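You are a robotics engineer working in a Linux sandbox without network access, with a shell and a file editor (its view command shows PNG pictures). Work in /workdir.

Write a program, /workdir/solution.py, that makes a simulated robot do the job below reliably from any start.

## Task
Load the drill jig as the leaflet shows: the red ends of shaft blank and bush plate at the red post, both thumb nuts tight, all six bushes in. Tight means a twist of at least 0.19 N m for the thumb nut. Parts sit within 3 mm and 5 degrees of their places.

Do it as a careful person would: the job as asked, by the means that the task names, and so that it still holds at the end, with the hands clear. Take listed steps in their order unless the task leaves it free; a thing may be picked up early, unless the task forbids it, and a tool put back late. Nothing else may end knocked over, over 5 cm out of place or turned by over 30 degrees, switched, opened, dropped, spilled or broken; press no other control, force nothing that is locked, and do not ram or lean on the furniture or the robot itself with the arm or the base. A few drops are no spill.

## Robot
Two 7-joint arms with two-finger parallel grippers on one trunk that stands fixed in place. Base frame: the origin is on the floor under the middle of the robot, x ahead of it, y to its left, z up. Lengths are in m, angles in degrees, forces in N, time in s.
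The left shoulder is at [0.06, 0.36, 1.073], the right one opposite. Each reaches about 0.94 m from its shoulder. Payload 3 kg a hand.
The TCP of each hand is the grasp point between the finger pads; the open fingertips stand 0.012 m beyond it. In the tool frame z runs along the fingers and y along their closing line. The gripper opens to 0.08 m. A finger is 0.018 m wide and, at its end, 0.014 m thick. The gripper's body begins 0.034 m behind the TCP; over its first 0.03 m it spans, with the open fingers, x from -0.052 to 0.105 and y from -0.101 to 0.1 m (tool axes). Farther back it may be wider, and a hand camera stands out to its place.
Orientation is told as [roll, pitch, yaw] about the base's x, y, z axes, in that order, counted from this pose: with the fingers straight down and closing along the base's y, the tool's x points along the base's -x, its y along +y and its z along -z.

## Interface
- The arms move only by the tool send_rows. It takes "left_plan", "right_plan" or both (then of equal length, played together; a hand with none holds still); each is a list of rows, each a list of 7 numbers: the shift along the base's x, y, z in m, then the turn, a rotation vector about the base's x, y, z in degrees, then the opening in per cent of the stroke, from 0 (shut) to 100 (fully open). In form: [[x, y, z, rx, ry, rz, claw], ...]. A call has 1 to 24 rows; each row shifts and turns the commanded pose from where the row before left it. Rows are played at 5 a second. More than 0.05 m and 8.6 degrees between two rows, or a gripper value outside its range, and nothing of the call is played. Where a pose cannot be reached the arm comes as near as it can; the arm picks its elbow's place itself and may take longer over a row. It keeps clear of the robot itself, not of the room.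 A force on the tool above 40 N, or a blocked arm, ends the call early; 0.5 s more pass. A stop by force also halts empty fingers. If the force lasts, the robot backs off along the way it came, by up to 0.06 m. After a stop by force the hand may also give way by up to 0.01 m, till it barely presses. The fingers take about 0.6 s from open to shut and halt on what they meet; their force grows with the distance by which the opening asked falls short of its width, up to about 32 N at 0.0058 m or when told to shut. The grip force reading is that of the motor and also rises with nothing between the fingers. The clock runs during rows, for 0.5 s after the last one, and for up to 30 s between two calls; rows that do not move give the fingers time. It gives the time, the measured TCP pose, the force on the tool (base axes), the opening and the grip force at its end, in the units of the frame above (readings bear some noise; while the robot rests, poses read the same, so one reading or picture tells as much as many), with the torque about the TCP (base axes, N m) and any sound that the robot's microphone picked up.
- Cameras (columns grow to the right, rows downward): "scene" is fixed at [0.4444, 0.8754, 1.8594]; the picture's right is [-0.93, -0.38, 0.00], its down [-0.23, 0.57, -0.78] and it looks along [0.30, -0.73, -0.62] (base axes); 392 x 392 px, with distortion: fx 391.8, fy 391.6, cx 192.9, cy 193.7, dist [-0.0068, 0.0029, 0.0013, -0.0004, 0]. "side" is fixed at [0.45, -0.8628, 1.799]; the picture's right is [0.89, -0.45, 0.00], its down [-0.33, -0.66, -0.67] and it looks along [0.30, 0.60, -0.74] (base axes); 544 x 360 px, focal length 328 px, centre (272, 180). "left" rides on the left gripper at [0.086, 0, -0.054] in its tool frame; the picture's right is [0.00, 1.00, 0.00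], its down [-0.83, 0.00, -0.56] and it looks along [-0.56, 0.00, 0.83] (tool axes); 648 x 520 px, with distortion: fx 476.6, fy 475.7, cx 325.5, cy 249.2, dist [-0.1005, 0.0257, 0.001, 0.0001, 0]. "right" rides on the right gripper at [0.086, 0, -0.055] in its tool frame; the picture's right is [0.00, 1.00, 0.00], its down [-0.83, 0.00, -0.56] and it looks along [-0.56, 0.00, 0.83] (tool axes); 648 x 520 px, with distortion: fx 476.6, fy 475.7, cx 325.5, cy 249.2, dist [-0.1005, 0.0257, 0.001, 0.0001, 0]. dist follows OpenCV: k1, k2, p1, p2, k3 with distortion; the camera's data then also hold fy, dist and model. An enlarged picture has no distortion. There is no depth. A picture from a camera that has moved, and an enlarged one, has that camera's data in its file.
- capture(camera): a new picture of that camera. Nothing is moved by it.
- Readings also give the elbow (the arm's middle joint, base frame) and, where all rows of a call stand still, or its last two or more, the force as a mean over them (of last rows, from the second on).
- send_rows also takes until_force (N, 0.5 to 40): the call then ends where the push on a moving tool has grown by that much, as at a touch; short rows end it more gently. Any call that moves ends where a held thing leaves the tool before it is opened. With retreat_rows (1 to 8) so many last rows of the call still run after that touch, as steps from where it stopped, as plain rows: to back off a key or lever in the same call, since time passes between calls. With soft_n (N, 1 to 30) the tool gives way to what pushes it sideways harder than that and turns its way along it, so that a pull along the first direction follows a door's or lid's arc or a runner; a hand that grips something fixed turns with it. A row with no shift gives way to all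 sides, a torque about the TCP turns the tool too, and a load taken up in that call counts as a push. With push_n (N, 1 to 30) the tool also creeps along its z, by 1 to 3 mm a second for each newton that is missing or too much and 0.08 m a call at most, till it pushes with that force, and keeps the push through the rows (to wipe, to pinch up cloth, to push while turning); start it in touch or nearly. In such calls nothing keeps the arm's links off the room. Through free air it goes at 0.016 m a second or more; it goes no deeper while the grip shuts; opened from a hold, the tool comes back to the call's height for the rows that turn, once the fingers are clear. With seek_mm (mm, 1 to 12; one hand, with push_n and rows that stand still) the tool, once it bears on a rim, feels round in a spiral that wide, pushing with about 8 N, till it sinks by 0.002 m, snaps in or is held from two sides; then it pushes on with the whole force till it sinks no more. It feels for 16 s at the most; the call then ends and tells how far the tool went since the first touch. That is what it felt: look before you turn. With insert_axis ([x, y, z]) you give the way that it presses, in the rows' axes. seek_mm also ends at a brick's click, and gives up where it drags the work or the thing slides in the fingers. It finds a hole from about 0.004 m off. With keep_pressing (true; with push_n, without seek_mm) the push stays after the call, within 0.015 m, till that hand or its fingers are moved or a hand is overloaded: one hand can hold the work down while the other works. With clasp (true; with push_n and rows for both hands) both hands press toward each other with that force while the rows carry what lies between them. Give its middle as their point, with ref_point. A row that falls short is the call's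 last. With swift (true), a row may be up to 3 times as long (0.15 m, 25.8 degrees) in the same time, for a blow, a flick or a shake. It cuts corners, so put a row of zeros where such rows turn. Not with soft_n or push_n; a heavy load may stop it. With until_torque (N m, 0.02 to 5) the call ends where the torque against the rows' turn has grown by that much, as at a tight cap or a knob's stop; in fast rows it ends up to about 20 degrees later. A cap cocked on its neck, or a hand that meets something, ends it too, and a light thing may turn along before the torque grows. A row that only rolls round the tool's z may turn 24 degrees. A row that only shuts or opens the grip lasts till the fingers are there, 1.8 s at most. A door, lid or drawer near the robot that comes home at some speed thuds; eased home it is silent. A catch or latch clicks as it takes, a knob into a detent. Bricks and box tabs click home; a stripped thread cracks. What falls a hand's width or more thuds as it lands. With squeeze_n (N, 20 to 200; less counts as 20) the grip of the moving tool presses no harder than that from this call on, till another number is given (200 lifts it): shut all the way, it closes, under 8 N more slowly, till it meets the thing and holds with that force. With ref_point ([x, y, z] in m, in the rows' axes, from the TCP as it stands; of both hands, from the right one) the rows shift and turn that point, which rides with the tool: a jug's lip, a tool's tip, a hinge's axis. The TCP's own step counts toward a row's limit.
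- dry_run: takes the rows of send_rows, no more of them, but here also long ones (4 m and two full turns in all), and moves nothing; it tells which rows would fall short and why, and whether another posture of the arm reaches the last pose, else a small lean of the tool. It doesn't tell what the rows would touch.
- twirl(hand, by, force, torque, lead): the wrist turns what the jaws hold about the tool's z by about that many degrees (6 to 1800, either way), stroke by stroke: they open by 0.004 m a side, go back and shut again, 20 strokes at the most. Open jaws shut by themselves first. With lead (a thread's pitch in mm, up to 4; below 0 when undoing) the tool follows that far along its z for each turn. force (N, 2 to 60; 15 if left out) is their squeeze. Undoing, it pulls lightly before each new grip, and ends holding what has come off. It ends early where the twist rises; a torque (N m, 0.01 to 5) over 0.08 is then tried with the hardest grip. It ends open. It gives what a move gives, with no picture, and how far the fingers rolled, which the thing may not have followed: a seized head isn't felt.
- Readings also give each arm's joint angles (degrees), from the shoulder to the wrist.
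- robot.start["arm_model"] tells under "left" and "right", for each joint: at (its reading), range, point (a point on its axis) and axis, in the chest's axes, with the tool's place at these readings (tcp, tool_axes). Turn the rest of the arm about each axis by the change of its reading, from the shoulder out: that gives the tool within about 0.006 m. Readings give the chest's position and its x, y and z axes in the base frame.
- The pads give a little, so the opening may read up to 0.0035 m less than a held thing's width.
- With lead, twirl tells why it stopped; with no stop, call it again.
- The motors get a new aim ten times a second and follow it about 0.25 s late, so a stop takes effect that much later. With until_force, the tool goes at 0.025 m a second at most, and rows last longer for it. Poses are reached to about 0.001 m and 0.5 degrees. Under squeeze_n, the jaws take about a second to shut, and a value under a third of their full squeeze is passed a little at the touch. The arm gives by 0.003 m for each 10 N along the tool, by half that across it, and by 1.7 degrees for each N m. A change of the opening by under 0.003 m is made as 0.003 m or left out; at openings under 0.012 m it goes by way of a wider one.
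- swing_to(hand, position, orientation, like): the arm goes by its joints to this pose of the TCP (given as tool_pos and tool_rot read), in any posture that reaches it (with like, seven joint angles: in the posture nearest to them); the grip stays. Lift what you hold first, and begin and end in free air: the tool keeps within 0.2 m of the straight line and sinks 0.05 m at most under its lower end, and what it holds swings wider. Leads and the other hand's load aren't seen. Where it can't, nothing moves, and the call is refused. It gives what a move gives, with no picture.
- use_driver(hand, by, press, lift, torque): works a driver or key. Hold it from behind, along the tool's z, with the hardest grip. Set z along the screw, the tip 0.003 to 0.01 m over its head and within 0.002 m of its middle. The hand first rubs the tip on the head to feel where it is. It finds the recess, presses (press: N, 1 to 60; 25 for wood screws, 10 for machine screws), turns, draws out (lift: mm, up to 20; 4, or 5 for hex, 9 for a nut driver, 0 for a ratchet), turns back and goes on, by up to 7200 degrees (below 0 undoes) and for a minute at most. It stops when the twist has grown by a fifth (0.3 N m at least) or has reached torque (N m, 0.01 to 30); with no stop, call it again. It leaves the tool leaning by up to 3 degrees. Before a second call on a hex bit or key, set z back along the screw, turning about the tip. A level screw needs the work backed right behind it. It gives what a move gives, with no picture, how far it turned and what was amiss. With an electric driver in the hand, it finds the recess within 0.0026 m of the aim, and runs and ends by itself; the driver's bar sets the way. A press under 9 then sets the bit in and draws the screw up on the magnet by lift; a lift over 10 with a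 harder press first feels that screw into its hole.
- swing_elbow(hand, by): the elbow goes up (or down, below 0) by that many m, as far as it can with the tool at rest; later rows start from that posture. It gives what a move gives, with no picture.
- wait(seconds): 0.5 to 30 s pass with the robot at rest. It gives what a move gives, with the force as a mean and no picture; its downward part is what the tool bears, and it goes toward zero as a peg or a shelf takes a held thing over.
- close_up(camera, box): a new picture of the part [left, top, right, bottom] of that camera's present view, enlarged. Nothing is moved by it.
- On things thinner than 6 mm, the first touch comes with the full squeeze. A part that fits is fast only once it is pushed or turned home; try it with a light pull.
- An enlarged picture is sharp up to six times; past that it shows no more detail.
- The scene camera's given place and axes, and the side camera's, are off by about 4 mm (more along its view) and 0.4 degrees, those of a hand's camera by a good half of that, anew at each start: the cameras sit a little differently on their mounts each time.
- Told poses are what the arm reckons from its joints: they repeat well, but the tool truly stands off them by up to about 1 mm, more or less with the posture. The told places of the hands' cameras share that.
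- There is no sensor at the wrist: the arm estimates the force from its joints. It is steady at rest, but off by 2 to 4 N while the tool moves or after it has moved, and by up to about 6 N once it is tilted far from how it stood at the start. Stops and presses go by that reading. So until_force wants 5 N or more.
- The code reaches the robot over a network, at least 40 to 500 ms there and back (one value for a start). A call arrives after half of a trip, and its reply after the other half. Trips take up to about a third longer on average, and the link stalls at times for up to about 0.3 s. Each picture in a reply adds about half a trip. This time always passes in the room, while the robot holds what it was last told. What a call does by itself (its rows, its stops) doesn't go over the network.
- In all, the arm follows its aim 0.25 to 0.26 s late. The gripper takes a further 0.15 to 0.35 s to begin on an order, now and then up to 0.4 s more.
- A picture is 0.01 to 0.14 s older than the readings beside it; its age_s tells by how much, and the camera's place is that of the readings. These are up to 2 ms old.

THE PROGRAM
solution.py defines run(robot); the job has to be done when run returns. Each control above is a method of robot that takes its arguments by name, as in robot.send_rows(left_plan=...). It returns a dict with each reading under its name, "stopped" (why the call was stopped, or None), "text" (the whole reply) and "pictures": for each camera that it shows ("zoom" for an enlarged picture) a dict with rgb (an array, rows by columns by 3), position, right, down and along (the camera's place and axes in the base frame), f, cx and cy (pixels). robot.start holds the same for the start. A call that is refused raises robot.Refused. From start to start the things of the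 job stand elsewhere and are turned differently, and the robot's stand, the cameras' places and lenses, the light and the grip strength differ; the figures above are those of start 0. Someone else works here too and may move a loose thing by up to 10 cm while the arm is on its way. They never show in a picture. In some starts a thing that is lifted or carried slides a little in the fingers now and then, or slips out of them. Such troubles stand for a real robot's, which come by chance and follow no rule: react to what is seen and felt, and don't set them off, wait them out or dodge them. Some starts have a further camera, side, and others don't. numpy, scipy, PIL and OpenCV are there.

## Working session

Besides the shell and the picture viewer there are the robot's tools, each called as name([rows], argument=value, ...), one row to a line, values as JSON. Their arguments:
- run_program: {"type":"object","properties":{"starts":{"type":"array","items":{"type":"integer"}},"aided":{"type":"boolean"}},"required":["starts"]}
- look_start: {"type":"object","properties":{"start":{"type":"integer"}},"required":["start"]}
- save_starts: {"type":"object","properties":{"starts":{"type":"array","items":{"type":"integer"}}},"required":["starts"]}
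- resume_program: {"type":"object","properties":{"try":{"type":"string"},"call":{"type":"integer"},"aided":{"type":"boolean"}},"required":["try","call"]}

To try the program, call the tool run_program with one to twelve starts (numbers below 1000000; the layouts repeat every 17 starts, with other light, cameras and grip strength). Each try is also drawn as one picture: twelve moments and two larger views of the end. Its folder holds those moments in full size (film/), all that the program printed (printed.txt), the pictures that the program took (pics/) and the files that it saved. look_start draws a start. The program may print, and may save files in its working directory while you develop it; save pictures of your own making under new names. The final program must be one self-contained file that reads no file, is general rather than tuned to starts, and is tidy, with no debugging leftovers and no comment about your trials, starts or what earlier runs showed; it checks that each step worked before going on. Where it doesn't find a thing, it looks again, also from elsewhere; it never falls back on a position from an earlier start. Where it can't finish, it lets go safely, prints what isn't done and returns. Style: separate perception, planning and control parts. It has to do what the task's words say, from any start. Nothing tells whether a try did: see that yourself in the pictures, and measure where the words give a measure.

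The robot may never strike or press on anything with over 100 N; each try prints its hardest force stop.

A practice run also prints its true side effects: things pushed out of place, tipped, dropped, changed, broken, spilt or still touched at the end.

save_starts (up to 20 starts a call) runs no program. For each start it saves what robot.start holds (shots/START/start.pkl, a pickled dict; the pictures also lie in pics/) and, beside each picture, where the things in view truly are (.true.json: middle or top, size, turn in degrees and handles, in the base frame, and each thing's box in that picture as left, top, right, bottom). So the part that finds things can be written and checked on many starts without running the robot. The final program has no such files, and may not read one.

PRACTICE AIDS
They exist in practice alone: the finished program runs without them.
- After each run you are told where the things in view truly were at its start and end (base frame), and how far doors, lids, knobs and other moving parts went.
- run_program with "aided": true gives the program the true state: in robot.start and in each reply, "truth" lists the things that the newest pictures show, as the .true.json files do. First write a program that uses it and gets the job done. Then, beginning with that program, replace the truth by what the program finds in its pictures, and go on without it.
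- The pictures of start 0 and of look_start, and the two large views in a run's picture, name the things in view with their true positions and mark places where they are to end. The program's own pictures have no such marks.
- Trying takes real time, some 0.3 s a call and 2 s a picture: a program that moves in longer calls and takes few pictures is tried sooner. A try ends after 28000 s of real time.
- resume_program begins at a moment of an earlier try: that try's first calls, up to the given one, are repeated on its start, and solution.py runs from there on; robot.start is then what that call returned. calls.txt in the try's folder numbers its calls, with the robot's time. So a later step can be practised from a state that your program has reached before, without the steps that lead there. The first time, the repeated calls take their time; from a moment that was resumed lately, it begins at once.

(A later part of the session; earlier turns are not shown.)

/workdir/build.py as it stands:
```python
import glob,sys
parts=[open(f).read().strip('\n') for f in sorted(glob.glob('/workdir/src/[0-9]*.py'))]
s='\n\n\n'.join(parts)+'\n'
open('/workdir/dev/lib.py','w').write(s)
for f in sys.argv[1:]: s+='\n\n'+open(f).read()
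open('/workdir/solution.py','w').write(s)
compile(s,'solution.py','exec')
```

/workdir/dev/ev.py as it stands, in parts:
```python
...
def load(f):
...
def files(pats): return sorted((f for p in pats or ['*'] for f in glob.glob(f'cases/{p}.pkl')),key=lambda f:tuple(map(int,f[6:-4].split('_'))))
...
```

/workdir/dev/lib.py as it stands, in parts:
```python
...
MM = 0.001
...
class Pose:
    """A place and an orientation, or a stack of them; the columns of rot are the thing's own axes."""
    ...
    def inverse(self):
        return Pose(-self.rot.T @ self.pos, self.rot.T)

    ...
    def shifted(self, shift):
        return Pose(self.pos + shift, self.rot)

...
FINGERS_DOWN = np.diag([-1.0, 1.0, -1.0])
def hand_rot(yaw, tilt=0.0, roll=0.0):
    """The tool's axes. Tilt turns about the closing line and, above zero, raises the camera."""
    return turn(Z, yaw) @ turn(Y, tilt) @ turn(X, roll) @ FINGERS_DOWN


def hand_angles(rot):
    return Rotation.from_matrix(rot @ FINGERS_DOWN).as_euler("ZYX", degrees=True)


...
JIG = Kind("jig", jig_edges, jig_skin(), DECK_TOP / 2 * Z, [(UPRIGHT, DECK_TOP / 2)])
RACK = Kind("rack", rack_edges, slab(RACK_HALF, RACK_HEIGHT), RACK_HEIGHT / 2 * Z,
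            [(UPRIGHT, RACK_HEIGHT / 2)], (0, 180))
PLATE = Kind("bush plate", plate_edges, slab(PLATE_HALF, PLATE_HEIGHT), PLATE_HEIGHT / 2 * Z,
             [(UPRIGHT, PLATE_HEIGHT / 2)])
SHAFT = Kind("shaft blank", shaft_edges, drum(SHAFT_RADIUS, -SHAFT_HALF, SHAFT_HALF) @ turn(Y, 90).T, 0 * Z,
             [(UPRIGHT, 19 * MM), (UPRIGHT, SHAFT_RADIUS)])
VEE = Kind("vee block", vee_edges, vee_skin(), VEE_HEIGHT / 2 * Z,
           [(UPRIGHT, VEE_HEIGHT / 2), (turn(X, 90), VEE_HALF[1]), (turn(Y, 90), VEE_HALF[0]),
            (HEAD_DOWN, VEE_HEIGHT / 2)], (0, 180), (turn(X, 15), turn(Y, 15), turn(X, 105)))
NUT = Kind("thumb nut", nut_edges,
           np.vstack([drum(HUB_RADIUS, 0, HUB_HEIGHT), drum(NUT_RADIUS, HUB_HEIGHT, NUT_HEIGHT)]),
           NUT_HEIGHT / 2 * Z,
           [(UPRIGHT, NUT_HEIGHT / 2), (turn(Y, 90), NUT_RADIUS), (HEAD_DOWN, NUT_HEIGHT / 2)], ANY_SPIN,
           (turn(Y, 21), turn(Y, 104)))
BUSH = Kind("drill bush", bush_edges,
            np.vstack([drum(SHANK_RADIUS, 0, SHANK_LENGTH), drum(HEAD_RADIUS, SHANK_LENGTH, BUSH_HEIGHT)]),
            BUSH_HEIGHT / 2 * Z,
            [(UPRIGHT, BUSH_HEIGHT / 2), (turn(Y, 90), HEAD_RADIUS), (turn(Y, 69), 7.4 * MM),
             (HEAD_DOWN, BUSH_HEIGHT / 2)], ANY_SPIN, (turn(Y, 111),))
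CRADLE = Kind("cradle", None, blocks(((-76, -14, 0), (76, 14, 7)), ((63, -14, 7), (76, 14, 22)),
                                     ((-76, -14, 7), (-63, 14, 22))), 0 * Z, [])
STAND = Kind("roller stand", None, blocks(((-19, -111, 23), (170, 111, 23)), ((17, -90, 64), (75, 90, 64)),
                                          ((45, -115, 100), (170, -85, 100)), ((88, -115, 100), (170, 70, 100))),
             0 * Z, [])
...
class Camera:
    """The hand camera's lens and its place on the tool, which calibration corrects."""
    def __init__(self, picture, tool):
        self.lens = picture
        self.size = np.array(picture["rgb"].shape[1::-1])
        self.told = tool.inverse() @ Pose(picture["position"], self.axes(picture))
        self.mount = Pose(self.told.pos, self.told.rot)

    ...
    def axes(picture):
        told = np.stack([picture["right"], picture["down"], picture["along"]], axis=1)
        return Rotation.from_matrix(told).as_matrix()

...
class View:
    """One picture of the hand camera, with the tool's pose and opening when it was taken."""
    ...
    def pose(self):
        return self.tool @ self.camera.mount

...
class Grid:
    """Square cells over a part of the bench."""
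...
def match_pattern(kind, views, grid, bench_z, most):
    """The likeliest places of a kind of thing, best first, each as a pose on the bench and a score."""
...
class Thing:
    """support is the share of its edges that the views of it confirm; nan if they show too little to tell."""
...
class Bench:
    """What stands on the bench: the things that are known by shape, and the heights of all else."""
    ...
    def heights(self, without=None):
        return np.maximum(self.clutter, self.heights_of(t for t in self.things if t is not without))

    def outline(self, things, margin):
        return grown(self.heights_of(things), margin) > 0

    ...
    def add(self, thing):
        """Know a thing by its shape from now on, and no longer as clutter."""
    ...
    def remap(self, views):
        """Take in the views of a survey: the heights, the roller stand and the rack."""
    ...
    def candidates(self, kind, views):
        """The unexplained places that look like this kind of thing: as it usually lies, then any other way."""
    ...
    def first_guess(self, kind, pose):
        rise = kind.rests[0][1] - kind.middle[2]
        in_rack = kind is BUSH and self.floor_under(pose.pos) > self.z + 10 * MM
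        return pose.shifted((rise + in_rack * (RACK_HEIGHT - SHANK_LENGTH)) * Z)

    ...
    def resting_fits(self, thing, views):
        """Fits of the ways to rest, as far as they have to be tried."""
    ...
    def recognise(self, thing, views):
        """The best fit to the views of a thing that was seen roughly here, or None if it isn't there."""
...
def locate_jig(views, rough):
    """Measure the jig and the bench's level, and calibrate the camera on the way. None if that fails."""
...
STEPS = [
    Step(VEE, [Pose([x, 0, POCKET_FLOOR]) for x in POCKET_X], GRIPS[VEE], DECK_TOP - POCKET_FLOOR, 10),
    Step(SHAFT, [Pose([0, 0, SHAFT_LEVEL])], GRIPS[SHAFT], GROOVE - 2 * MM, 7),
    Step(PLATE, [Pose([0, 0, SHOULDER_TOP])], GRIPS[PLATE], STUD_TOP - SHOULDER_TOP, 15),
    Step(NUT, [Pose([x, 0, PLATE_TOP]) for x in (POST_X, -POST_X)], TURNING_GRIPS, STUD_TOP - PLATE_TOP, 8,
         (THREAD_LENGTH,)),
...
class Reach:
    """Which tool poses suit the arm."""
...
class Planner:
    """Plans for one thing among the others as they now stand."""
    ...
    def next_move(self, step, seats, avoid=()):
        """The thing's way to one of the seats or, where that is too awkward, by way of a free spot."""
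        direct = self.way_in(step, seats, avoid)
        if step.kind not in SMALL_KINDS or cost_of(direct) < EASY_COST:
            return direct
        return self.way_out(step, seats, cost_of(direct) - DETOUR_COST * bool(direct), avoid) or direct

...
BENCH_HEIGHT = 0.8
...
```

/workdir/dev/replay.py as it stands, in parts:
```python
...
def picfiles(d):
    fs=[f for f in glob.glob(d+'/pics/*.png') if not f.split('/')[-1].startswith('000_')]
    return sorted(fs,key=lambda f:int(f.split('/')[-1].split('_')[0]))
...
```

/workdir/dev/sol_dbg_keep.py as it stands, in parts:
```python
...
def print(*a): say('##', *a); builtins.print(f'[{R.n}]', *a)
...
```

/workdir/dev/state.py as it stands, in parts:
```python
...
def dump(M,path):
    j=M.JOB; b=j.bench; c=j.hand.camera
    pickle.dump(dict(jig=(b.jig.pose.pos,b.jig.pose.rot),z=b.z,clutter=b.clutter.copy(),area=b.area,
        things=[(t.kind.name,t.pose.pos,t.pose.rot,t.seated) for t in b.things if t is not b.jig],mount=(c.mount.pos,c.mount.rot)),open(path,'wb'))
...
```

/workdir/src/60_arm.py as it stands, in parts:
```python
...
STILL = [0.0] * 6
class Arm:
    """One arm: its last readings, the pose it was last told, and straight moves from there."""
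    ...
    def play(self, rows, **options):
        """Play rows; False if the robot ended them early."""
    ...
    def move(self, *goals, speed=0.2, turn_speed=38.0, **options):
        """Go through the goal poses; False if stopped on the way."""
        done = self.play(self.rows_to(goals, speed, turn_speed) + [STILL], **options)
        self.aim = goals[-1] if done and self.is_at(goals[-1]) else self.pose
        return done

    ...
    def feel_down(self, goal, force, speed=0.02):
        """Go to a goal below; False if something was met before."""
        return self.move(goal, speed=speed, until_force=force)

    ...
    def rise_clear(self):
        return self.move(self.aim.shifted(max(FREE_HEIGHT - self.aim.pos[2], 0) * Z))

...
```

```bash
cd /workdir && cat src/30_survey.py
```

```text
# ======================================================================================
# Perception: plans of the bench, and finding things in them
# ======================================================================================

CELL = 2 * MM
TALLEST = 76 * MM
SURE_BY, LEAST_SUPPORT, LEAST_HELD_SUPPORT = 0.2, 0.5, 0.35


class Grid:
    """Square cells over a part of the bench."""

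    def __init__(self, low, high, cell=CELL):
        self.low, self.cell = np.array(low[:2], float), cell
        self.shape = tuple(np.round((np.array(high[:2]) - self.low) / cell).astype(int) + 1)
        self.places = self.low + cell * np.stack(np.indices(self.shape), axis=-1)

    def at_height(self, z):
        return np.dstack([self.places, np.full(self.shape, z)]).astype(np.float32)

    def cells_of(self, points):
        """An index of the cells under these points; those outside count to the rim."""
        cells = np.clip(np.rint((points[..., :2] - self.low) / self.cell), 0, np.array(self.shape) - 1)
        return cells[..., 0].astype(int), cells[..., 1].astype(int)


def grown(heights, margin):
    """The heights with each thing made wider by the margin."""
    reach = round(margin / CELL)
    offsets = np.indices((2 * reach + 1,) * 2) - reach
    return cv2.dilate(heights, (np.hypot(*offsets) < reach + 0.5).astype(np.uint8))


def colours_at(views, points):
    """The colour classes at these points as a mean over the views, and how many views show each."""
    total = sum(sample(view.colours, view.project(points)).astype(np.float32) for view in views) / 255
    return total[..., :-1] / np.maximum(total[..., -1:], 0.5), total[..., -1]


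def bench_level(views, grid, levels):
    """The bench's height: the views agree best on the outlines of things about a centimetre over it."""
    def blur(z):
        colours, count = colours_at(views, grid.at_height(z + 10 * MM))
        bench = colours[count > 1.9, BENCH]
        return (bench * (1 - bench)).mean() if len(bench) > 1000 else 1.0
    return min(levels, key=blur)


def carve_heights(views, grid, bench_z):
    """How high things may stand on each cell, and which cells are on the bench.

    Space through which the views see bare bench is empty; the rest is taken for solid.
    """
    heights = np.zeros(grid.shape, np.float32)
    for height in np.arange(0, TALLEST, 3 * MM):
        colours, count = colours_at(views, grid.at_height(bench_z + height))
        empty = colours[..., BENCH] * count > np.clip(0.25 * count, 0.6, 1.5)
        if height == 0:
            bare = empty
        standing = heights > height - 2 * MM if height > VEE_HEIGHT else True
        heights[~empty & standing] = height + 1.5 * MM
    front, right = (np.argmax(share > 0.6 * share.max()) + 3 for share in (bare.mean(axis=1), bare.mean(axis=0)))
    area = np.zeros(grid.shape, bool)
    area[front:, right:] = True
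    near_rim = ~ndimage.binary_erosion(area, iterations=15, border_value=1)
    return heights * (area & ~(near_rim & bare)), area


def patch(x0, x1, y0, y1):
    return block((x0 * MM, y0 * MM, 0), (x1 * MM, y1 * MM, 0))


def ring(inner, outer):
    return disc(outer * MM, inner * MM)


def surround(x, y, near, far):
    """A band round a rectangle of these half sizes (mm)."""
    points = patch(-x - far, x + far, -y - far, y + far)
    return points[np.any(np.abs(points[:, :2]) > np.array([x + near, y + near]) * MM, axis=1)]


# What each kind looks like from above: heights at which to look, the step in yaw, the least
# score that counts, and a list of weight, colour class and region.
PATTERNS = {
    JIG: ((16,), 2, 0.6, [(0.35, PLAIN, patch(-145, 105, -25, 25)), (0.35, RED, patch(114, 143, -25, -13)),
                          (0.3, BENCH, surround(155, 33, 5, 12))]),
    PLATE: ((12,), 1.5, 0.5, [(0.4, BLUE, patch(-147, 90, -14, 14)), (0.3, RED, patch(94, 114, -14, 14)),
                              (0.3, BENCH, surround(149, 16, 3, 8))]),
    SHAFT: ((19, 5), 1.5, 0.6, [(0.3, PLAIN, patch(-123, 92, -3, 3)), (0.4, RED, patch(97, 123, -2, 2)),
                                (0.3, BENCH, surround(15, 4, 3, 8) + 110 * MM * X)]),
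    RACK: ((15,), 3, 0.6, [(0.6, DARK, patch(-50, 50, -32, 32)), (0.4, BENCH, surround(52, 34, 4, 10))]),
    STAND: ((20,), 3, 0.7, [(0.3, DARK, ring(0, 9)), (0.3, BRIGHT, ring(13, 17)),
                            (0.2, BRIGHT, patch(-15, 15, -105, 105)), (0.2, BENCH, patch(-32, -24, -110, 110)),
                            (-0.3, BENCH, patch(20, 60, -105, 105))]),
    VEE: ((30,), 15, 0.6, [(0.6, DARK, patch(-13, 13, -16, 16)), (0.4, BENCH, surround(15, 18, 8, 14))]),
    NUT: ((14,), 360, 0.35, [(0.8, BRASS, ring(0, 11)), (0.3, BRIGHT, ring(6, 11)), (-0.8, BRASS, ring(17, 21)),
                             (0.2, BENCH, ring(17, 21))]),
    BUSH: ((20, 25, 12), 360, 0.25, [(1, BRIGHT, ring(0, 7)), (-1, BRIGHT, ring(12, 15)),
                                     (-1, BRASS, ring(0, 15))]),
}


def match_pattern(kind, views, grid, bench_z, most):
    """The likeliest places of a kind of thing, best first, each as a pose on the bench and a score."""
    heights, yaw_step, least, regions = PATTERNS[kind]
    half = math.ceil(max(np.linalg.norm(points, axis=1).max() for *_, points in regions) / grid.cell)
    stencil = Grid(-half * grid.cell * np.ones(2), half * grid.cell * np.ones(2), grid.cell)
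    best, best_yaw = np.zeros(grid.shape), np.zeros(grid.shape)
    for height in heights:
        colours, _ = colours_at(views, grid.at_height(bench_z + height * MM))
        for yaw in np.arange(0, 360 / min(len(kind.spins), 2), yaw_step):
            score = 0
            for weight, colour, points in regions:
                kernel = np.zeros(stencil.shape, np.float32)
                np.add.at(kernel, stencil.cells_of(points @ turn(Z, yaw).T), weight / len(points))
                score += cv2.filter2D(colours[..., colour], -1, kernel, borderType=cv2.BORDER_CONSTANT)
            best_yaw[score > best] = yaw
            best = np.maximum(best, score)
    found = []
    while len(found) < most and best.max() > least:
        cell = np.unravel_index(best.argmax(), grid.shape)
        found.append((Pose([*grid.places[cell], bench_z], turn(Z, best_yaw[cell])), best.max()))
        best[np.linalg.norm(grid.places - grid.places[cell], axis=2) < max(0.7 * half * grid.cell, 14 * MM)] = 0
    return found


@dataclass
class Looks:
    """How a kind of part is told from other things, whichever way it lies.

    It is spotted by its mark, a blob of that colour and radius round a point in its own axes.
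    A fit counts if it has the least share of the right colours and the least support.
    """
    colour: int
    mark_colour: int
    mark: np.ndarray
    radius: float
    least_share: float
    least_support: float


LOOKS = {
    VEE: Looks(DARK, DARK, VEE.middle, 11 * MM, 0.5, 0.65),
    NUT: Looks(BRASS, BRASS, NUT.middle, 6 * MM, 0.25, 0.6),
    BUSH: Looks(PLAIN, BRIGHT, BUSH.middle, 5 * MM, 0.4, 0.63),
    SHAFT: Looks(PLAIN, RED, 110 * MM * X, 4 * MM, 0.3, 0.42),
    PLATE: Looks(BLUE, RED, PLATE.middle + 104 * MM * X, 6 * MM, 0.3, 0.45),
}


def few_points(kind, count=80):
    return np.random.default_rng(0).choice(kind.skin, count)


def colour_share(kind, poses, views):
    """For each of a stack of poses, how much of the thing the views would show in its own colours."""
    looks, points = LOOKS[kind], few_points(kind)
    colours, _ = colours_at(views, poses.each(points - np.clip(points - kind.middle, -1 * MM, 1 * MM)))
    if kind in SMALL_KINDS:
        return colours[..., looks.colour].mean(axis=1)
    marked = abs(points[:, 0] - looks.mark[0]) < 12 * MM
    return colours[:, ~marked, looks.colour].mean(axis=1) * colours[:, marked, looks.mark_colour].mean(axis=1)


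def mark_spots(kind, views, grid, bench_z, floors, ceilings, most=24):
    """The places between floors and ceilings where the views agree best on a blob like the kind's mark.

    A view that shows bare bench there speaks against it more than one that shows something else, which may hide it.
    """
    looks, heights, layers = LOOKS[kind], np.arange(2, 90, 3) * MM, []
    for height in heights:
        colours, _ = colours_at(views, grid.at_height(bench_z + height))
        layers.append(2 * colours[..., looks.mark_colour] / (1 + colours[..., looks.mark_colour] + colours[..., BENCH]))
    space, size = np.dstack(layers), looks.radius / np.array([grid.cell, grid.cell, 3 * MM])
    free = (floors[..., None] < heights) & (heights < ceilings[..., None])
    around = ndimage.gaussian_filter(space, 2 * size)
    score = ndimage.gaussian_filter(space * free, 0.6 * size, mode="constant") - around
    peaks = np.argwhere((score == ndimage.maximum_filter(score, 7)) & (score > 0.12) & free)
    peaks = sorted(peaks, key=lambda peak: -score[tuple(peak)])[:most]
    return [np.array([*grid.places[i, j], bench_z + heights[k]]) for i, j, k in peaks]


@dataclass(eq=False)
class Thing:
    """support is the share of its edges that the views of it confirm; nan if they show too little to tell."""
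    kind: Kind
    pose: Pose
    support: float = math.nan
    seated: bool = False

    @property
    def middle(self):
        return self.pose(self.kind.middle)

    @property
    def mark(self):
        return self.pose(LOOKS[self.kind].mark)

    @property
    def upright(self):
        return self.pose.rot[2, 2] > 0.98


def support_of(thing):
    return thing.support


def is_sure(thing):
    return thing.support > LOOKS[thing.kind].least_support + SURE_BY


def level_axes(pose):
    """Upright axes with the pose's heading."""
    return turn(Z, heading(pose.axis(0)))


def fit_thing(kind, views, pose, reaches_mm=COARSE_MM, slack=(5, 5, 1, 0, 0, 10), hidden=None):
    """The thing at the pose near this one that suits the views best."""
    body = Body(kind.edges, pose, slack, level_axes(pose), kind.middle, hidden)
    fit_bodies(views, [body], reaches_mm)
    return Thing(kind, body.pose, body.support if body.seen >= 12 else math.nan)


def share_in_sight(thing, views, hidden):
    """How much of what the views could show of a thing's edges isn't hidden by others."""
    bodies = [Body(thing.kind.edges, thing.pose, np.zeros(6), hidden=test) for test in (hidden, None)]
    in_sight, in_view = (sum(len(body.edges_in(view)[0]) for view in views) for body in bodies)
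    return in_sight / max(in_view, 1)


def fit_held(kind, view, hold):
    """A held thing's pose in the tool's axes, if it is near this one; it may have slid or swivelled on the pads."""
    tool, fits = view.tool, []
    slack = 1, 0.3, 1.5, 0.3, 3, 0.3
    for drop, swivel in ((0, 0), (3, 0), (0, 7), (0, -7), (3, 7), (3, -7), (6, 0)):
        start = (tool @ Pose(0 * Z, turn(Y, swivel)) @ hold).shifted(-drop * MM * Z)
        body = Body(kind.edges, start, slack, tool.rot, hold.local(6 * MM * Z))
        fit_bodies([view], [body], FINE_MM)
        fits.append((body.support - 0.1 * bool(fits), tool.inverse() @ body.pose))
        if fits[0][0] > 0.8:
            break
    support, pose = max(fits, key=lambda fit: fit[0])
    return pose if support > LEAST_HELD_SUPPORT else None


def resting_poses(kind, rest, place):
    """The poses, one for each distinct heading, of a thing that rests like this on that place."""
    rot, height = rest
    if kind.spins is ANY_SPIN and abs(rot[2, 2]) > 0.99:
        yaws = [0]
    else:
        yaws = range(0, 180 if abs(rot[2, 2]) > 0.99 else 360, 30)
    rots = [turn(Z, yaw) @ rot for yaw in yaws]
    return [Pose(place + height * Z - rot @ kind.middle, rot) for rot in rots]
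```

```bash
cd /workdir/dev && cat > frompics.py <<'EOF'
import sys,json,glob,time,pickle
import lib
from lib import *
np.set_printoptions(precision=1,suppress=True,linewidth=170)
class Pics:
    def __init__(s,d):
        s.d=d; s.files=sorted((f for f in glob.glob(d+'/pics/*.png') if '/000_' not in f),key=lambda f:int(f.split('/')[-1].split('_')[0]))
        s.nums=[int(f.split('/')[-1].split('_')[0]) for f in s.files]
        p=s.pic(s.nums[0]); cam=Pose(p['position'],Camera.axes(p)); s.told=Pose([0.086,0,-0.055],FINGERS_DOWN.T@cam.rot)
        s.camera=Camera(p,cam@s.told.inverse())
    def pic(s,n):
        f=s.files[s.nums.index(n)]; p=json.load(open(f[:-3]+'json')); p['rgb']=cv2.imread(f)[:,:,::-1].copy(); return p
    def view(s,n,gap=0.08):
        p=s.pic(n); return View(p,s.camera,(Pose(p['position'],Camera.axes(p))@s.told.inverse()).pos,gap)
    def views(s,a,b): return [s.view(n) for n in s.nums if a<=n<=b]
def ths(t): return 'None' if t is None else f'{t.kind.name} {t.middle*1000} {Rotation.from_matrix(t.pose.rot).as_euler("ZYX",degrees=True)} s{t.support:.2f}'
def first(P,a=7,b=39):
    grid = Grid((0.3, -0.7), (1.0, 0.2), 3 * MM)
    rough=match_pattern(JIG,[P.view(P.nums[1])],grid,BENCH_HEIGHT,1)[0][0]
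    views=P.views(a,b); bench=locate_jig(views,rough); bench.remap(views)
    for kind in (SHAFT,PLATE):
        for c in bench.candidates(kind,views):
            t0=time.time(); t=bench.recognise(c,views); print(ths(t),'%.0fs'%(time.time()-t0))
            if t: bench.add(t); break
    bench.surveys=1
    return bench
def seat(bench,kinds):
    bench.things=[t for t in bench.things if t.kind not in kinds]
    for st in STEPS:
        if st.kind in kinds: bench.things+=[Thing(st.kind,bench.jig.pose@s,seated=True) for s in st.seats]
REACH=Reach(np.array([0.06,-0.36,1.073]))
EOF
cat > t71.py <<'EOF'
from frompics import *
P=Pics('/workdir/runs/035_start'+sys.argv[1]); a,b=int(sys.argv[2]),int(sys.argv[3])
print([n for n in P.nums if n<50 or 190<n<300])
bench=first(P); seat(bench,(VEE,SHAFT)); bench.things=[t for t in bench.things if t.kind is not PLATE]
views=P.views(a,b); print(len(views)); t0=time.time(); bench.remap(views); print('remap %.0f'%(time.time()-t0))
cs=list(bench.candidates(PLATE,views)); print([c.mark*1000 for c in cs],'%.0f'%(time.time()-t0))
for c in cs[:1]:
    t0=time.time(); fits=bench.resting_fits(c,views); print([ths(f) for f in fits],'%.0fs'%(time.time()-t0))
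    t=fits[0]; bench.add(t); pl=Planner(bench,REACH,t); t0=time.time(); tr=pl.next_move(STEPS[2],STEPS[2].seats); print(tr and tr.cost,'%.0fs'%(time.time()-t0))
    h=bench.heights(without=t); img=cv2.applyColorMap(np.clip(h/0.076*255,0,255).astype(np.uint8),cv2.COLORMAP_JET); img[bench.outline([t],0)&~ndimage.binary_erosion(bench.outline([t],0))]=255
    cv2.imwrite('/tmp/h%s.png'%sys.argv[1],cv2.resize(img[::-1,::-1],None,fx=2,fy=2,interpolation=cv2.INTER_NEAREST))
EOF
(timeout 300 python3 t71.py 71 243 267 > /tmp/o71 2>&1 &  timeout 300 python3 t71.py 73 243 267 > /tmp/o73 2>&1; wait); cat /tmp/o71 /tmp/o73
```

```text
[1, 5, 7, 10, 13, 15, 18, 20, 23, 26, 29, 32, 34, 36, 39, 42, 44, 47, 49, 200, 203, 210, 215, 225, 228, 235, 243, 245, 247, 249, 252, 254, 256, 258, 260, 263, 267, 271, 273, 276, 278, 280, 282, 284, 286, 288, 290, 292, 294, 296, 299]
shaft blank [ 523.  -281.1  819.5] [90.  0.  0.] s0.55 22s
bush plate [ 575.9 -278.8  806.4] [-87.8   0.    0. ] s0.95 0s
11
remap 3
[array([792. , -23.5, 806.5]), array([ 585.5, -179.4,  806.5]), array([ 602.4, -499.1,  806.5]), array([ 792.2, -272.3,  806.5]), array([797.7,  -9.5, 806.5]), array([581.5, -67.4, 806.5]), array([544.9,  78.8, 808.5]), array([ 828.9, -333.2,  868.5]), array([ 778.9, -321.2,  883.5]), array([ 882.9, -327.2,  823.5]), array([ 638.9, -429.2,  883.5]), array([ 650.9, -417.2,  826.5]), array([ 784.9, -511.2,  883.5]), array([640.9, 168.8, 832.5]), array([640.9, 158.8, 826.5]), array([ 764.9, -363.2,  877.5]), array([558.9,  86.8, 883.5]), array([ 784.9, -381.2,  865.5]), array([540.9, 108.8, 808.5]), array([ 666.9, -399.2,  853.5]), array([ 784.9, -411.2,  883.5]), array([562.9,  76.8, 826.5]), array([ 642.9, -409.2,  850.5]), array([ 496.9, -481.2,  814.5]), array([530.9,  70.8, 871.5]), array([542.9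, 134.8, 805.5]), array([ 654.9, -429.2,  883.5]), array([610.9, 136.8, 874.5]), array([544.9, 150.8, 805.5]), array([580.9,  80.8, 847.5])] 9
[] 0s
Traceback (most recent call last):
  File "/workdir/dev/t71.py", line 9, in <module>
    t=fits[0]; bench.add(t); pl=Planner(bench,REACH,t); t0=time.time(); tr=pl.next_move(STEPS[2],STEPS[2].seats); print(tr and tr.cost,'%.0fs'%(time.time()-t0))
      ~~~~^^^
IndexError: list index out of range
[1, 5, 8, 10, 13, 15, 18, 20, 23, 25, 28, 30, 33, 35, 38, 41, 43, 47, 49, 194, 206, 209, 216, 223, 232, 237, 244, 250, 253, 255, 257, 259, 261, 263, 265, 267, 269, 271, 274, 276, 279, 281, 283, 285, 287, 289, 291, 293, 295, 297]
shaft blank [ 472.9 -280.9  818.5] [89.9  0.   0. ] s0.55 22s
bush plate [ 530.1 -301.1  804.8] [-92.3   0.    0. ] s0.94 0s
10
remap 3
[array([ 555.4, -396.6,  804.8]), array([740.5, -21.9, 804.8]), array([ 556.3, -396.9,  804.8]), array([739.6, -21.3, 804.8]), array([750.8,  -9.5, 804.8]), array([ 742.1, -267.7,  804.8]), array([602.8, 175.2, 809.8]), array([492.8,  81.2, 806.8]), array([480.8,  63.2, 836.8]), array([ 546.8, -398.8,  809.8]), array([ 566.8, -394.8,  812.8]), array([ 734.8, -292.8,  812.8]), array([ 600.8, -428.8,  881.8]), array([ 600.8, -416.8,  824.8]), array([510.8,  75.2, 827.8]), array([546.8,  63.2, 872.8]), array([524.8,  69.2, 845.8]), array([ 560.8, -410.8,  839.8]), array([550.8, 111.2, 875.8]), array([ 736.8, -518.8,  869.8]), array([ 712.8, -268.8,  881.8]), array([ 618.8, -386.8,  848.8]), array([564.8, 129.2, 857.8]), array([ 444.8, -492.8,  812.8]), array([ 576.8, -428.8,  881.8]), array([ 578.8, -420.8,  869.8]), array([722.8,  -0.8, 875.8]), array([490.8, 111.2, 803.8]), array([ 618.8, -432.8,  872.8]), array([494.8, 163.2, 806.8])] 9
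['bush plate [ 561.2 -292.5  804.7] [-92.8   0.    0. ] s0.89'] 0s
None 0s
```

```bash
cd /workdir/dev && cat >> frompics.py <<'EOF'
def bycall(P):
    calls=[int(l.split()[0]) for l in open(P.d+'/calls.txt') if l.split()[-1] in('capture','close_up')]
    assert len(calls)==len(P.nums),(len(calls),len(P.nums)); P.nums=calls; return P
def show(bench,t,name):
    h=bench.heights(without=t); img=cv2.applyColorMap(np.clip(h/0.076*255,0,255).astype(np.uint8),cv2.COLORMAP_JET); o=bench.outline([t],0); img[o&~ndimage.binary_erosion(o)]=255
    cv2.imwrite(name,cv2.resize(img[::-1,::-1],None,fx=2,fy=2,interpolation=cv2.INTER_NEAREST))
def save(bench,name):
    pickle.dump(dict(jig=(bench.jig.pose.pos,bench.jig.pose.rot),z=bench.z,clutter=bench.clutter,area=bench.area,things=[(t.kind.name,t.pose.pos,t.pose.rot,t.seated) for t in bench.things if t is not bench.jig]),open(name,'wb'))
def load(name):
    d=pickle.load(open(name,'rb')); K={k.name:k for k in (JIG,RACK,PLATE,SHAFT,VEE,NUT,BUSH,CRADLE,STAND)}
    b=Bench(Thing(JIG,Pose(*d['jig']),seated=True),d['z']); b.clutter,b.area,b.surveys=d['clutter'],d['area'],1
    b.things+=[Thing(K[n],Pose(p,r),seated=s) for n,p,r,s in d['things']]; return b
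EOF
cat > t71.py <<'EOF'
from frompics import *
S=sys.argv[1]; P=bycall(Pics('/workdir/runs/035_start'+S)); a,b=int(sys.argv[2]),int(sys.argv[3])
bench=first(P,6,39); seat(bench,(VEE,SHAFT)); bench.things=[t for t in bench.things if t.kind is not PLATE]
views=P.views(a,b); print(len(views)); t0=time.time(); bench.remap(views); print('remap %.0f'%(time.time()-t0))
cs=[Thing(PLATE,bench.first_guess(PLATE,p)) for p,s in match_pattern(PLATE, views, bench.grid, bench.z,6)]
for c in cs:
    t0=time.time(); fits=bench.resting_fits(c,views); print(c.middle*1000,[ths(f) for f in fits],'%.0fs'%(time.time()-t0))
    if fits: break
t=fits[0]; bench.add(t); pl=Planner(bench,REACH,t); t0=time.time(); tr=pl.next_move(STEPS[2],STEPS[2].seats); print(tr and tr.cost,'%.0fs'%(time.time()-t0))
show(bench,t,'/tmp/h%s.png'%S); save(bench,'b%s.pkl'%S); print([ths(t) for t in bench.things])
EOF
(timeout 300 python3 t71.py 71 214 242 > /tmp/o71 2>&1 &  timeout 300 python3 t71.py 73 213 241 > /tmp/o73 2>&1; wait); cat /tmp/o71 /tmp/o73; python3 -c "
import cv2,numpy as np
cv2.imwrite('/tmp/hh.png',np.vstack([cv2.imread('/tmp/h71.png'),cv2.imread('/tmp/h73.png')]))"
```

```text
shaft blank [ 523.  -281.1  819.5] [90.  0.  0.] s0.55 27s
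bush plate [ 575.9 -278.8  806.4] [-87.8   0.    0. ] s0.95 0s
12
remap 3
[790.9  62.8 806.5] [] 0s
[ 590.9 -283.2  806.5] [] 0s
[ 596.9 -395.2  806.5] [] 0s
[ 752.9 -175.2  806.5] [] 0s
[692.9   6.8 806.5] [] 0s
[ 586.9 -171.2  806.5] [] 0s
Traceback (most recent call last):
  File "/workdir/dev/t71.py", line 9, in <module>
    t=fits[0]; bench.add(t); pl=Planner(bench,REACH,t); t0=time.time(); tr=pl.next_move(STEPS[2],STEPS[2].seats); print(tr and tr.cost,'%.0fs'%(time.time()-t0))
      ~~~~^^^
IndexError: list index out of range
shaft blank [ 472.9 -280.9  818.5] [89.9  0.   0. ] s0.55 27s
bush plate [ 530.1 -301.1  804.8] [-92.3   0.    0. ] s0.94 0s
13
remap 4
[ 560.8 -292.8  804.8] ['bush plate [ 561.1 -292.6  804.7] [-92.8   0.    0. ] s0.91'] 0s
None 0s
['jig [ 620.8 -280.8  806.8] [-90.1   0.    0. ] snan', 'roller stand [ 740.8 -462.8  798.8] [0. 0. 0.] snan', 'cradle [ 472.9 -280.9  798.8] [89.9  0.   0. ] snan', 'vee block [ 620.7 -334.5  823.8] [-90.1   0.    0. ] snan', 'vee block [ 620.9 -219.1  823.8] [-90.1   0.    0. ] snan', 'shaft blank [ 620.8 -280.8  836.9] [-90.1   0.    0. ] snan', 'rack [569.2 -58.7 806.2] [-0.1  0.   0. ] s0.82', 'bush plate [ 561.1 -292.6  804.7] [-92.8   0.    0. ] s0.91'][ WARN:0@0.007] global loadsave.cpp:275 findDecoder imread_('/tmp/h71.png'): can't open/read file: check file path/integrity
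Traceback (most recent call last):
  File "<string>", line 3, in <module>
    cv2.imwrite('/tmp/hh.png',np.vstack([cv2.imread('/tmp/h71.png'),cv2.imread('/tmp/h73.png')]))
                              ~~~~~~~~~^^^^^^^^^^^^^^^^^^^^^^^^^^^^^^^^^^^^^^^^^^^^^^^^^^^^^^^^^
ValueError: all the input arrays must have same number of dimensions, but the array at index 0 has 2 dimension(s) and the array at index 1 has 3 dimension(s)
```

View /tmp/hh.png

```text
The path /tmp/hh.png does not exist. Please provide a valid path.
```

```bash
cd /workdir/dev && python3 - <<'EOF'
from frompics import *
P=bycall(Pics('/workdir/runs/035_start71'))
print([n for n in P.nums if 170<n<245])
ims=[P.pic(n)['rgb'][:,:,::-1] for n in (199,206,213,219,222,242)]
cv2.imwrite('/tmp/a.png',np.vstack([np.hstack([cv2.resize(i,(540,433)) for i in ims[k:k+3]]) for k in (0,3)]))
EOF
```

```text
[172, 175, 182, 187, 196, 199, 206, 213, 215, 217, 219, 222, 224, 226, 228, 230, 232, 236, 240, 242, 244]
```

View /tmp/a.png

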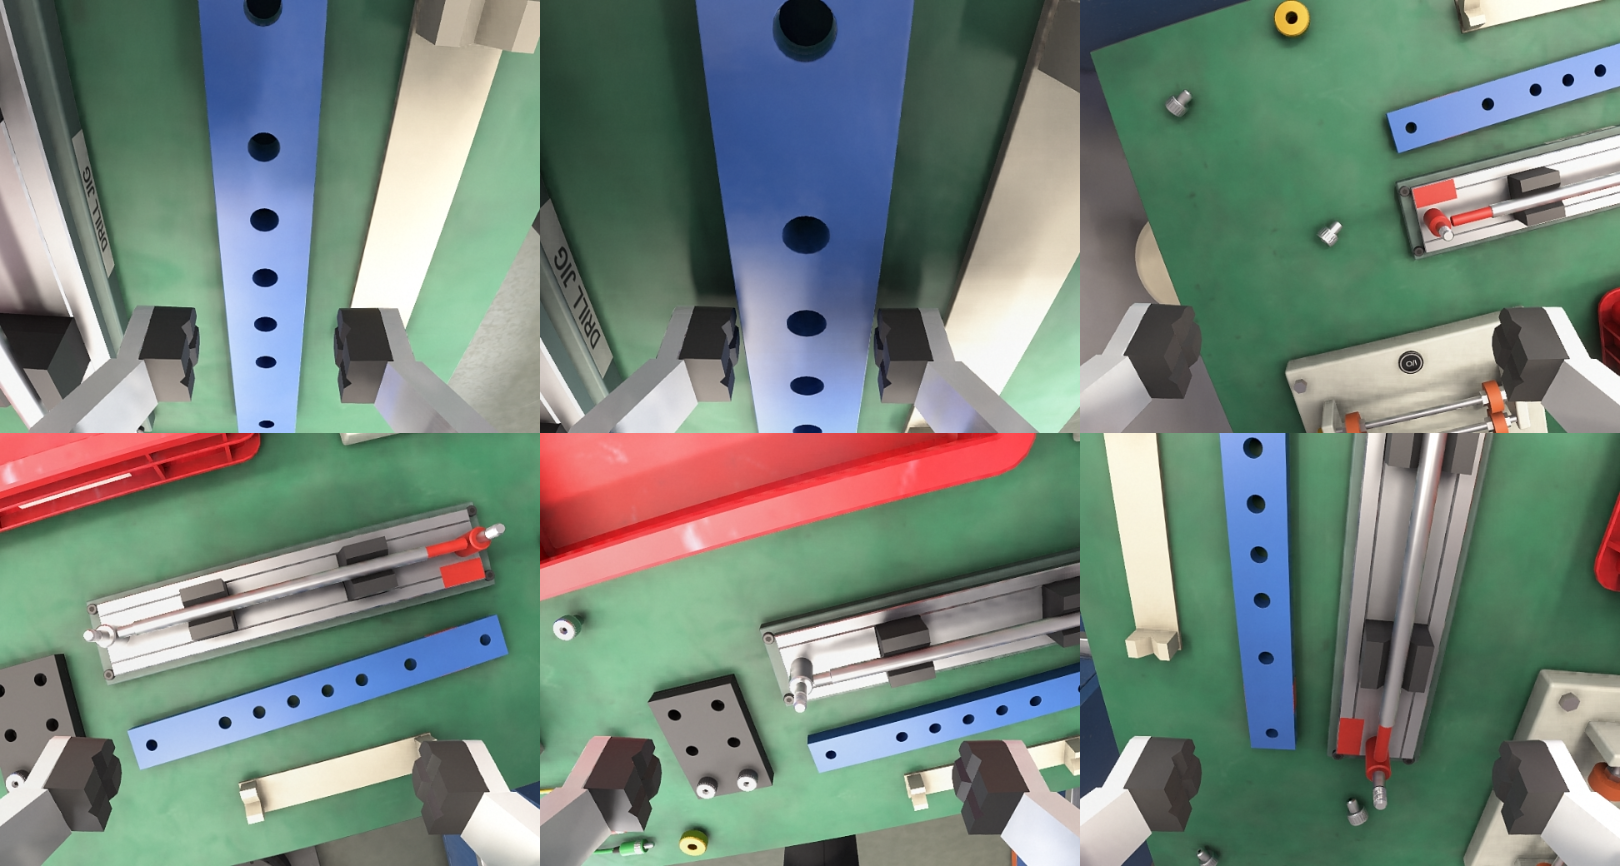

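View /tmp/h73.png

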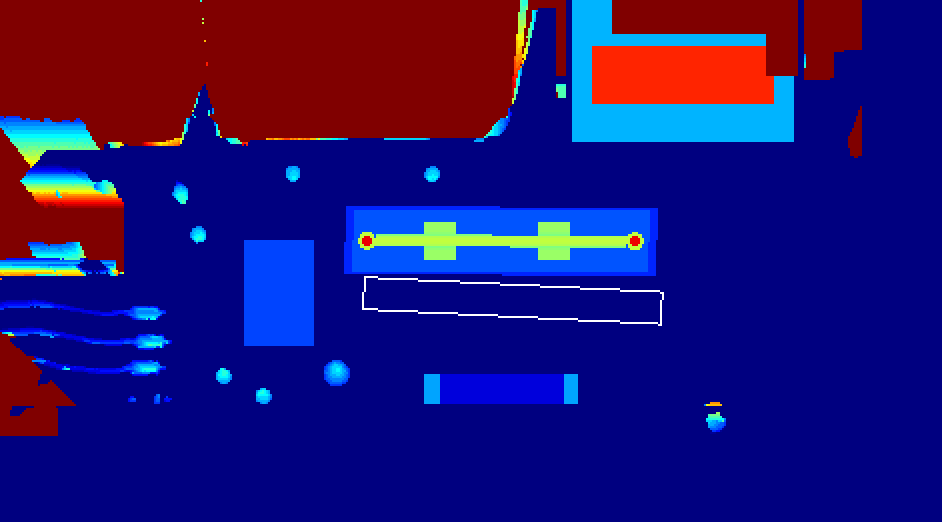

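```bash
cd /workdir && sed -n 200,216p runs/035_start73/calls.txt | tr '\n' ';'; cat > dev/x1.py <<'EOF'
np.set_printoptions(precision=1,suppress=True)
def truth(robot):
    d=robot.close_up(camera='scene',box=[100,100,392,392]); 
    return [(np.array(t['centre'])*1000,t['yaw'],t['tilt']) for t in d.get('truth',[]) if t['name']=='bush plate']
def run(robot):
    arm=Arm(robot,'right'); arm.rise_clear(); 
    def T():
        d=robot.capture(camera='right'); return [(np.array(t['centre'])*1000,t['yaw'],t['tilt']) for t in d.get('truth',[]) if t['name']=='bush plate']
    x=0.562
    for push,gap in ((5,0.04),(10,0.04),(20,0.04),(10,0.0)):
        arm.opening=gap
        at=Pose([x,-0.292,0.824],hand_rot(0))
        arm.move(at.shifted(0.1*Z)); t=T(); print('before',t)
        if t: at=Pose([*(t[0][0][:2]/1000),0.824],hand_rot(0))
        arm.move(at.shifted(0.01*Z)); arm.feel_down(at.shifted(-0.004*Z),5.0); print('touch',arm.pose.pos*1000,arm.stopped)
        arm.play([STILL]*4+[[-0.001,0,0,0,0,0]]*12+[STILL]*2,push_n=push); print(push,gap,arm.pose.pos*1000,arm.stopped)
        arm.aim=arm.pose; arm.move(arm.pose.shifted(0.1*Z)); print('after',T())
EOF
python3 build.py dev/x1.py
```

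```text
200 517.8 s capture;201 521.6 s send_rows;202 525.1 s send_rows;203 526.4 s send_rows;204 526.6 s capture;205 529.4 s send_rows;206 530.5 s send_rows;207 531.6 s send_rows;208 532.8 s send_rows;209 534.0 s send_rows;210 536.7 s send_rows;211 537.0 s capture;212 538.9 s send_rows;213 540.8 s send_rows;214 543.4 s send_rows;215 545.4 s send_rows;216 548.8 s send_rows;
```

resume_program(try="035_start73", call=212, aided=true)

```text
start 73: the program ran to its end; ended at 594 s after 29 calls; force stops 0; side effects: none; picture: runs/036_start73/film.png
truly, at the start (base frame, m): vee block middle [0.565, -0.524, 0.815], turned 77.0 degrees; vee block middle [0.492, -0.547, 0.815], turned 76.0 degrees; shaft blank middle [0.474, -0.28, 0.819], turned 90.0 degrees; bush plate middle [0.531, -0.3, 0.806], turned -92.0 degrees; drill bush middle [0.467, -0.043, 0.81], turned 22.0 degrees; drill bush middle [0.486, -0.003, 0.81], turned 150.0 degrees; drill bush middle [0.669, 0.04, 0.81], turned 143.0 degrees; drill bush middle [0.689, -0.072, 0.81], turned -145.0 degrees; drill bush middle [0.628, 0.022, 0.81], turned -51.0 degrees; drill bush middle [0.688, -0.211, 0.81], turned -61.0 degrees; thumb nut middle [0.489, -0.116, 0.807], turned 158.0 degrees; thumb nut middle [0.445, -0.493, 0.807], turned 20.0 degrees; green plug middle [0.463, 0.071, 0.806], turned -180.0 degrees; red plug middle [0.494, 0.076, 0.806], turned 0.0 degrees; blue plug middle [0.521, 0.071, 0.806], turned -180.0 degrees; yellow plug middle [0.55, 0.076, 0.806], turned -180.0 degrees
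truly, at the end (base frame, m): vee block middle [0.622, -0.334, 0.825], turned 90.0 degrees; vee block middle [0.622, -0.218, 0.825], turned 90.0 degrees; shaft blank middle [0.622, -0.28, 0.838], turned -90.0 degrees; bush plate middle [0.519, -0.301, 0.806], turned -93.0 degrees; drill bush middle [0.467, -0.043, 0.81], turned 22.0 degrees; drill bush middle [0.486, -0.003, 0.81], turned 150.0 degrees; drill bush middle [0.669, 0.04, 0.81], turned 143.0 degrees; drill bush middle [0.689, -0.072, 0.81], turned -145.0 degrees; drill bush middle [0.628, 0.022, 0.81], turned -51.0 degrees; drill bush middle [0.688, -0.211, 0.81], turned -61.0 degrees; thumb nut middle [0.489, -0.116, 0.807], turned 158.0 degrees; thumb nut middle [0.445, -0.493, 0.807], turned 20.0 degrees; power key of the roller stand middle [0.742, -0.46, 0.821], slid to -0.0 (shut 0.0, open 0.002); idle roller middle [0.772, -0.46, 0.85], turned to 0.0 degrees (shut 0.0, open 360.0); driven roller middle [0.798, -0.46, 0.85], turned to 0.0 degrees (shut 0.0, open 360.0); reject crate middle [0.82, -0.14, 0.837], turned -90.0 degrees
truly, parts that move: idle roller turns from 0 (shut) to 360 (open) degrees: 0 at the start, 0 to 0 on the way, 0 at the end; power key of the roller stand slides from 0 (shut) to 2 (open) mm: -0 at the start, -0 to -0 on the way, -0 at the end; driven roller turns from 0 (shut) to 360 (open) degrees: 0 at the start, 0 to 0 on the way, 0 at the end
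before [(array([ 531., -301.,  806.]), -92.0, 0)]
touch [ 531.  -300.4  823.4] stopped in row 6 (right hand): the force on the tool changed by as much as was asked; the commanded pose now lies on the row's line, as far along as the tool got
5 0.04 [ 520.8 -300.7  823.5] None
after [(array([ 531., -301.,  806.]), -92.0, 0)]
before [(array([ 531., -301.,  806.]), -92.0, 0)]
touch [ 531.9 -301.1  823.6] stopped in row 6 (right hand): the force on the tool changed by as much as was asked; the commanded pose now lies on the row's line, as far along as the tool got
10 0.04 [ 524.4 -301.   823.5] None
after [(array([ 527., -301.,  806.]), -92.0, 0)]
before [(array([ 527., -301.,  806.]), -92.0, 0)]
touch [ 527.2 -301.4  823.5] stopped in row 6 (right hand): the force on the tool changed by as much as was asked; the commanded pose now lies on the row's line, as far along as the tool got
20 0.04 [ 522.5 -300.7  823.5] None
after [(array([ 523., -301.,  806.]), -92.0, 0)]
before [(array([ 523., -301.,  806.]), -92.0, 0)]
touch [ 523.9 -301.4  823.4] stopped in row 6 (right hand): the force on the tool changed by as much as was asked; the commanded pose now lies on the row's line, as far along as the tool got
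10 0.0 [ 514.5 -301.5  823.5] None
after [(array([ 519., -301.,  806.]), -93.0, 0)]
```

```bash
cd /workdir && sed -n 216,224p runs/035_start73/calls.txt | tr '\n' ';'; cat > dev/x1.py <<'EOF'
np.set_printoptions(precision=1,suppress=True)
def run(robot):
    arm=Arm(robot,'right'); arm.rise_clear(); 
    def T():
        d=robot.capture(camera='right'); return [(np.array(t['centre'])*1000,t['yaw'],t['tilt']) for t in d.get('truth',[]) if t['name']=='bush plate']
    for push,gap,dx in ((15,0.06,-1),(20,0.06,1),(25,0.06,-1),(20,0.0,1),(12,0.0,-1)):
        arm.opening=gap
        at=Pose([0.55,-0.292,0.824],hand_rot(0))
        arm.move(at.shifted(0.1*Z)); t=T(); print('before',t)
        if t: at=Pose([*(t[0][0][:2]/1000),0.824],hand_rot(0))
        arm.move(at.shifted(0.01*Z)); arm.feel_down(at.shifted(-0.004*Z),5.0); print('touch',arm.pose.pos*1000)
        n=16 if dx<0 else 12
        arm.play([STILL]*5+[[0.002*dx,0,0,0,0,0]]*n+[STILL]*2,push_n=push); print(push,gap,n*2*dx,arm.pose.pos*1000,hand_angles(arm.pose.rot),arm.stopped)
        arm.aim=arm.pose; arm.move(Pose(arm.pose.pos+0.1*Z,hand_rot(0))); print('after',T())
EOF
python3 build.py dev/x1.py
```

```text
216 548.8 s send_rows;217 549.0 s capture;218 553.2 s send_rows;219 553.5 s capture;220 556.6 s send_rows;221 556.9 s capture;222 559.6 s send_rows;223 559.8 s capture;224 562.4 s send_rows;
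```

resume_program(try="035_start73", call=218, aided=true)

```text
start 73: the program ran to its end; ended at 617 s after 36 calls; force stops 3, the hardest at 40 N; side effects: none; picture: runs/037_start73/film.png
truly, at the start (base frame, m): vee block middle [0.565, -0.524, 0.815], turned 77.0 degrees; vee block middle [0.492, -0.547, 0.815], turned 76.0 degrees; shaft blank middle [0.474, -0.28, 0.819], turned 90.0 degrees; bush plate middle [0.531, -0.3, 0.806], turned -92.0 degrees; drill bush middle [0.467, -0.043, 0.81], turned 22.0 degrees; drill bush middle [0.486, -0.003, 0.81], turned 150.0 degrees; drill bush middle [0.669, 0.04, 0.81], turned 143.0 degrees; drill bush middle [0.689, -0.072, 0.81], turned -145.0 degrees; drill bush middle [0.628, 0.022, 0.81], turned -51.0 degrees; drill bush middle [0.688, -0.211, 0.81], turned -61.0 degrees; thumb nut middle [0.489, -0.116, 0.807], turned 158.0 degrees; thumb nut middle [0.445, -0.493, 0.807], turned 20.0 degrees; green plug middle [0.463, 0.071, 0.806], turned -180.0 degrees; red plug middle [0.494, 0.076, 0.806], turned 0.0 degrees; blue plug middle [0.521, 0.071, 0.806], turned -180.0 degrees; yellow plug middle [0.55, 0.076, 0.806], turned -180.0 degrees
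truly, at the end (base frame, m): vee block middle [0.622, -0.334, 0.825], turned 90.0 degrees; vee block middle [0.622, -0.218, 0.825], turned 90.0 degrees; shaft blank middle [0.622, -0.28, 0.838], turned -90.0 degrees; bush plate middle [0.513, -0.284, 0.806], turned -93.0 degrees; drill bush middle [0.467, -0.043, 0.81], turned 22.0 degrees; drill bush middle [0.486, -0.003, 0.81], turned 150.0 degrees; drill bush middle [0.669, 0.04, 0.81], turned 143.0 degrees; drill bush middle [0.689, -0.072, 0.81], turned -145.0 degrees; drill bush middle [0.628, 0.022, 0.81], turned -51.0 degrees; drill bush middle [0.688, -0.211, 0.81], turned -61.0 degrees; thumb nut middle [0.489, -0.116, 0.807], turned 158.0 degrees; thumb nut middle [0.445, -0.493, 0.807], turned 20.0 degrees; power key of the roller stand middle [0.742, -0.46, 0.821], slid to -0.0 (shut 0.0, open 0.002); idle roller middle [0.772, -0.46, 0.85], turned to 0.0 degrees (shut 0.0, open 360.0); driven roller middle [0.798, -0.46, 0.85], turned to 0.0 degrees (shut 0.0, open 360.0); reject crate middle [0.82, -0.14, 0.837], turned -90.0 degrees
truly, parts that move: power key of the roller stand slides from 0 (shut) to 2 (open) mm: -0 at the start, -0 to -0 on the way, -0 at the end; idle roller turns from 0 (shut) to 360 (open) degrees: 0 at the start, 0 to 0 on the way, 0 at the end; driven roller turns from 0 (shut) to 360 (open) degrees: 0 at the start, 0 to 0 on the way, 0 at the end
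before [(array([ 544., -285.,  806.]), -93.0, 0)]
touch [ 544.3 -284.5  823.4]
15 0.06 -32 [ 518.3 -284.6  823.6] [ 0.2 -0.9 -0. ] None
after [(array([ 530., -284.,  806.]), -93.0, 0)]
before [(array([ 530., -284.,  806.]), -93.0, 0)]
touch [ 529.7 -284.   823.6]
20 0.06 24 [ 532.7 -284.8  824. ] [-0.5  0.1  0.1] stopped in row 9 (right hand): the force on the tool passed its limit at 40 N (the readings are from after the stop); the commanded pose is now the measured one
after [(array([ 531., -284.,  806.]), -93.0, 0)]
before [(array([ 531., -284.,  806.]), -93.0, 0)]
touch [ 531.7 -284.4  823.4]
25 0.06 -32 [ 530.2 -284.8  823.3] [ 0.  -0.8  0. ] stopped in row 12 (right hand): the force on the tool passed its limit at 40 N (the readings are from after the stop); the commanded pose is now the measured one
after [(array([ 530., -284.,  806.]), -93.0, 0)]
before [(array([ 530., -284.,  806.]), -93.0, 0)]
touch [ 530.1 -283.2  823.5]
20 0.0 24 [ 532.1 -282.9  823.5] [0. 0. 0.] stopped in row 9 (right hand): the force on the tool passed its limit at 40 N (the readings are from after the stop); the commanded pose is now the measured one
after [(array([ 530., -284.,  806.]), -93.0, 0)]
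before [(array([ 530., -284.,  806.]), -93.0, 0)]
touch [ 528.9 -284.   823.5]
12 0.0 -32 [ 503.  -283.9  823.5] [ 0.  -0.8  0. ] None
after [(array([ 513., -284.,  806.]), -93.0, 0)]
```

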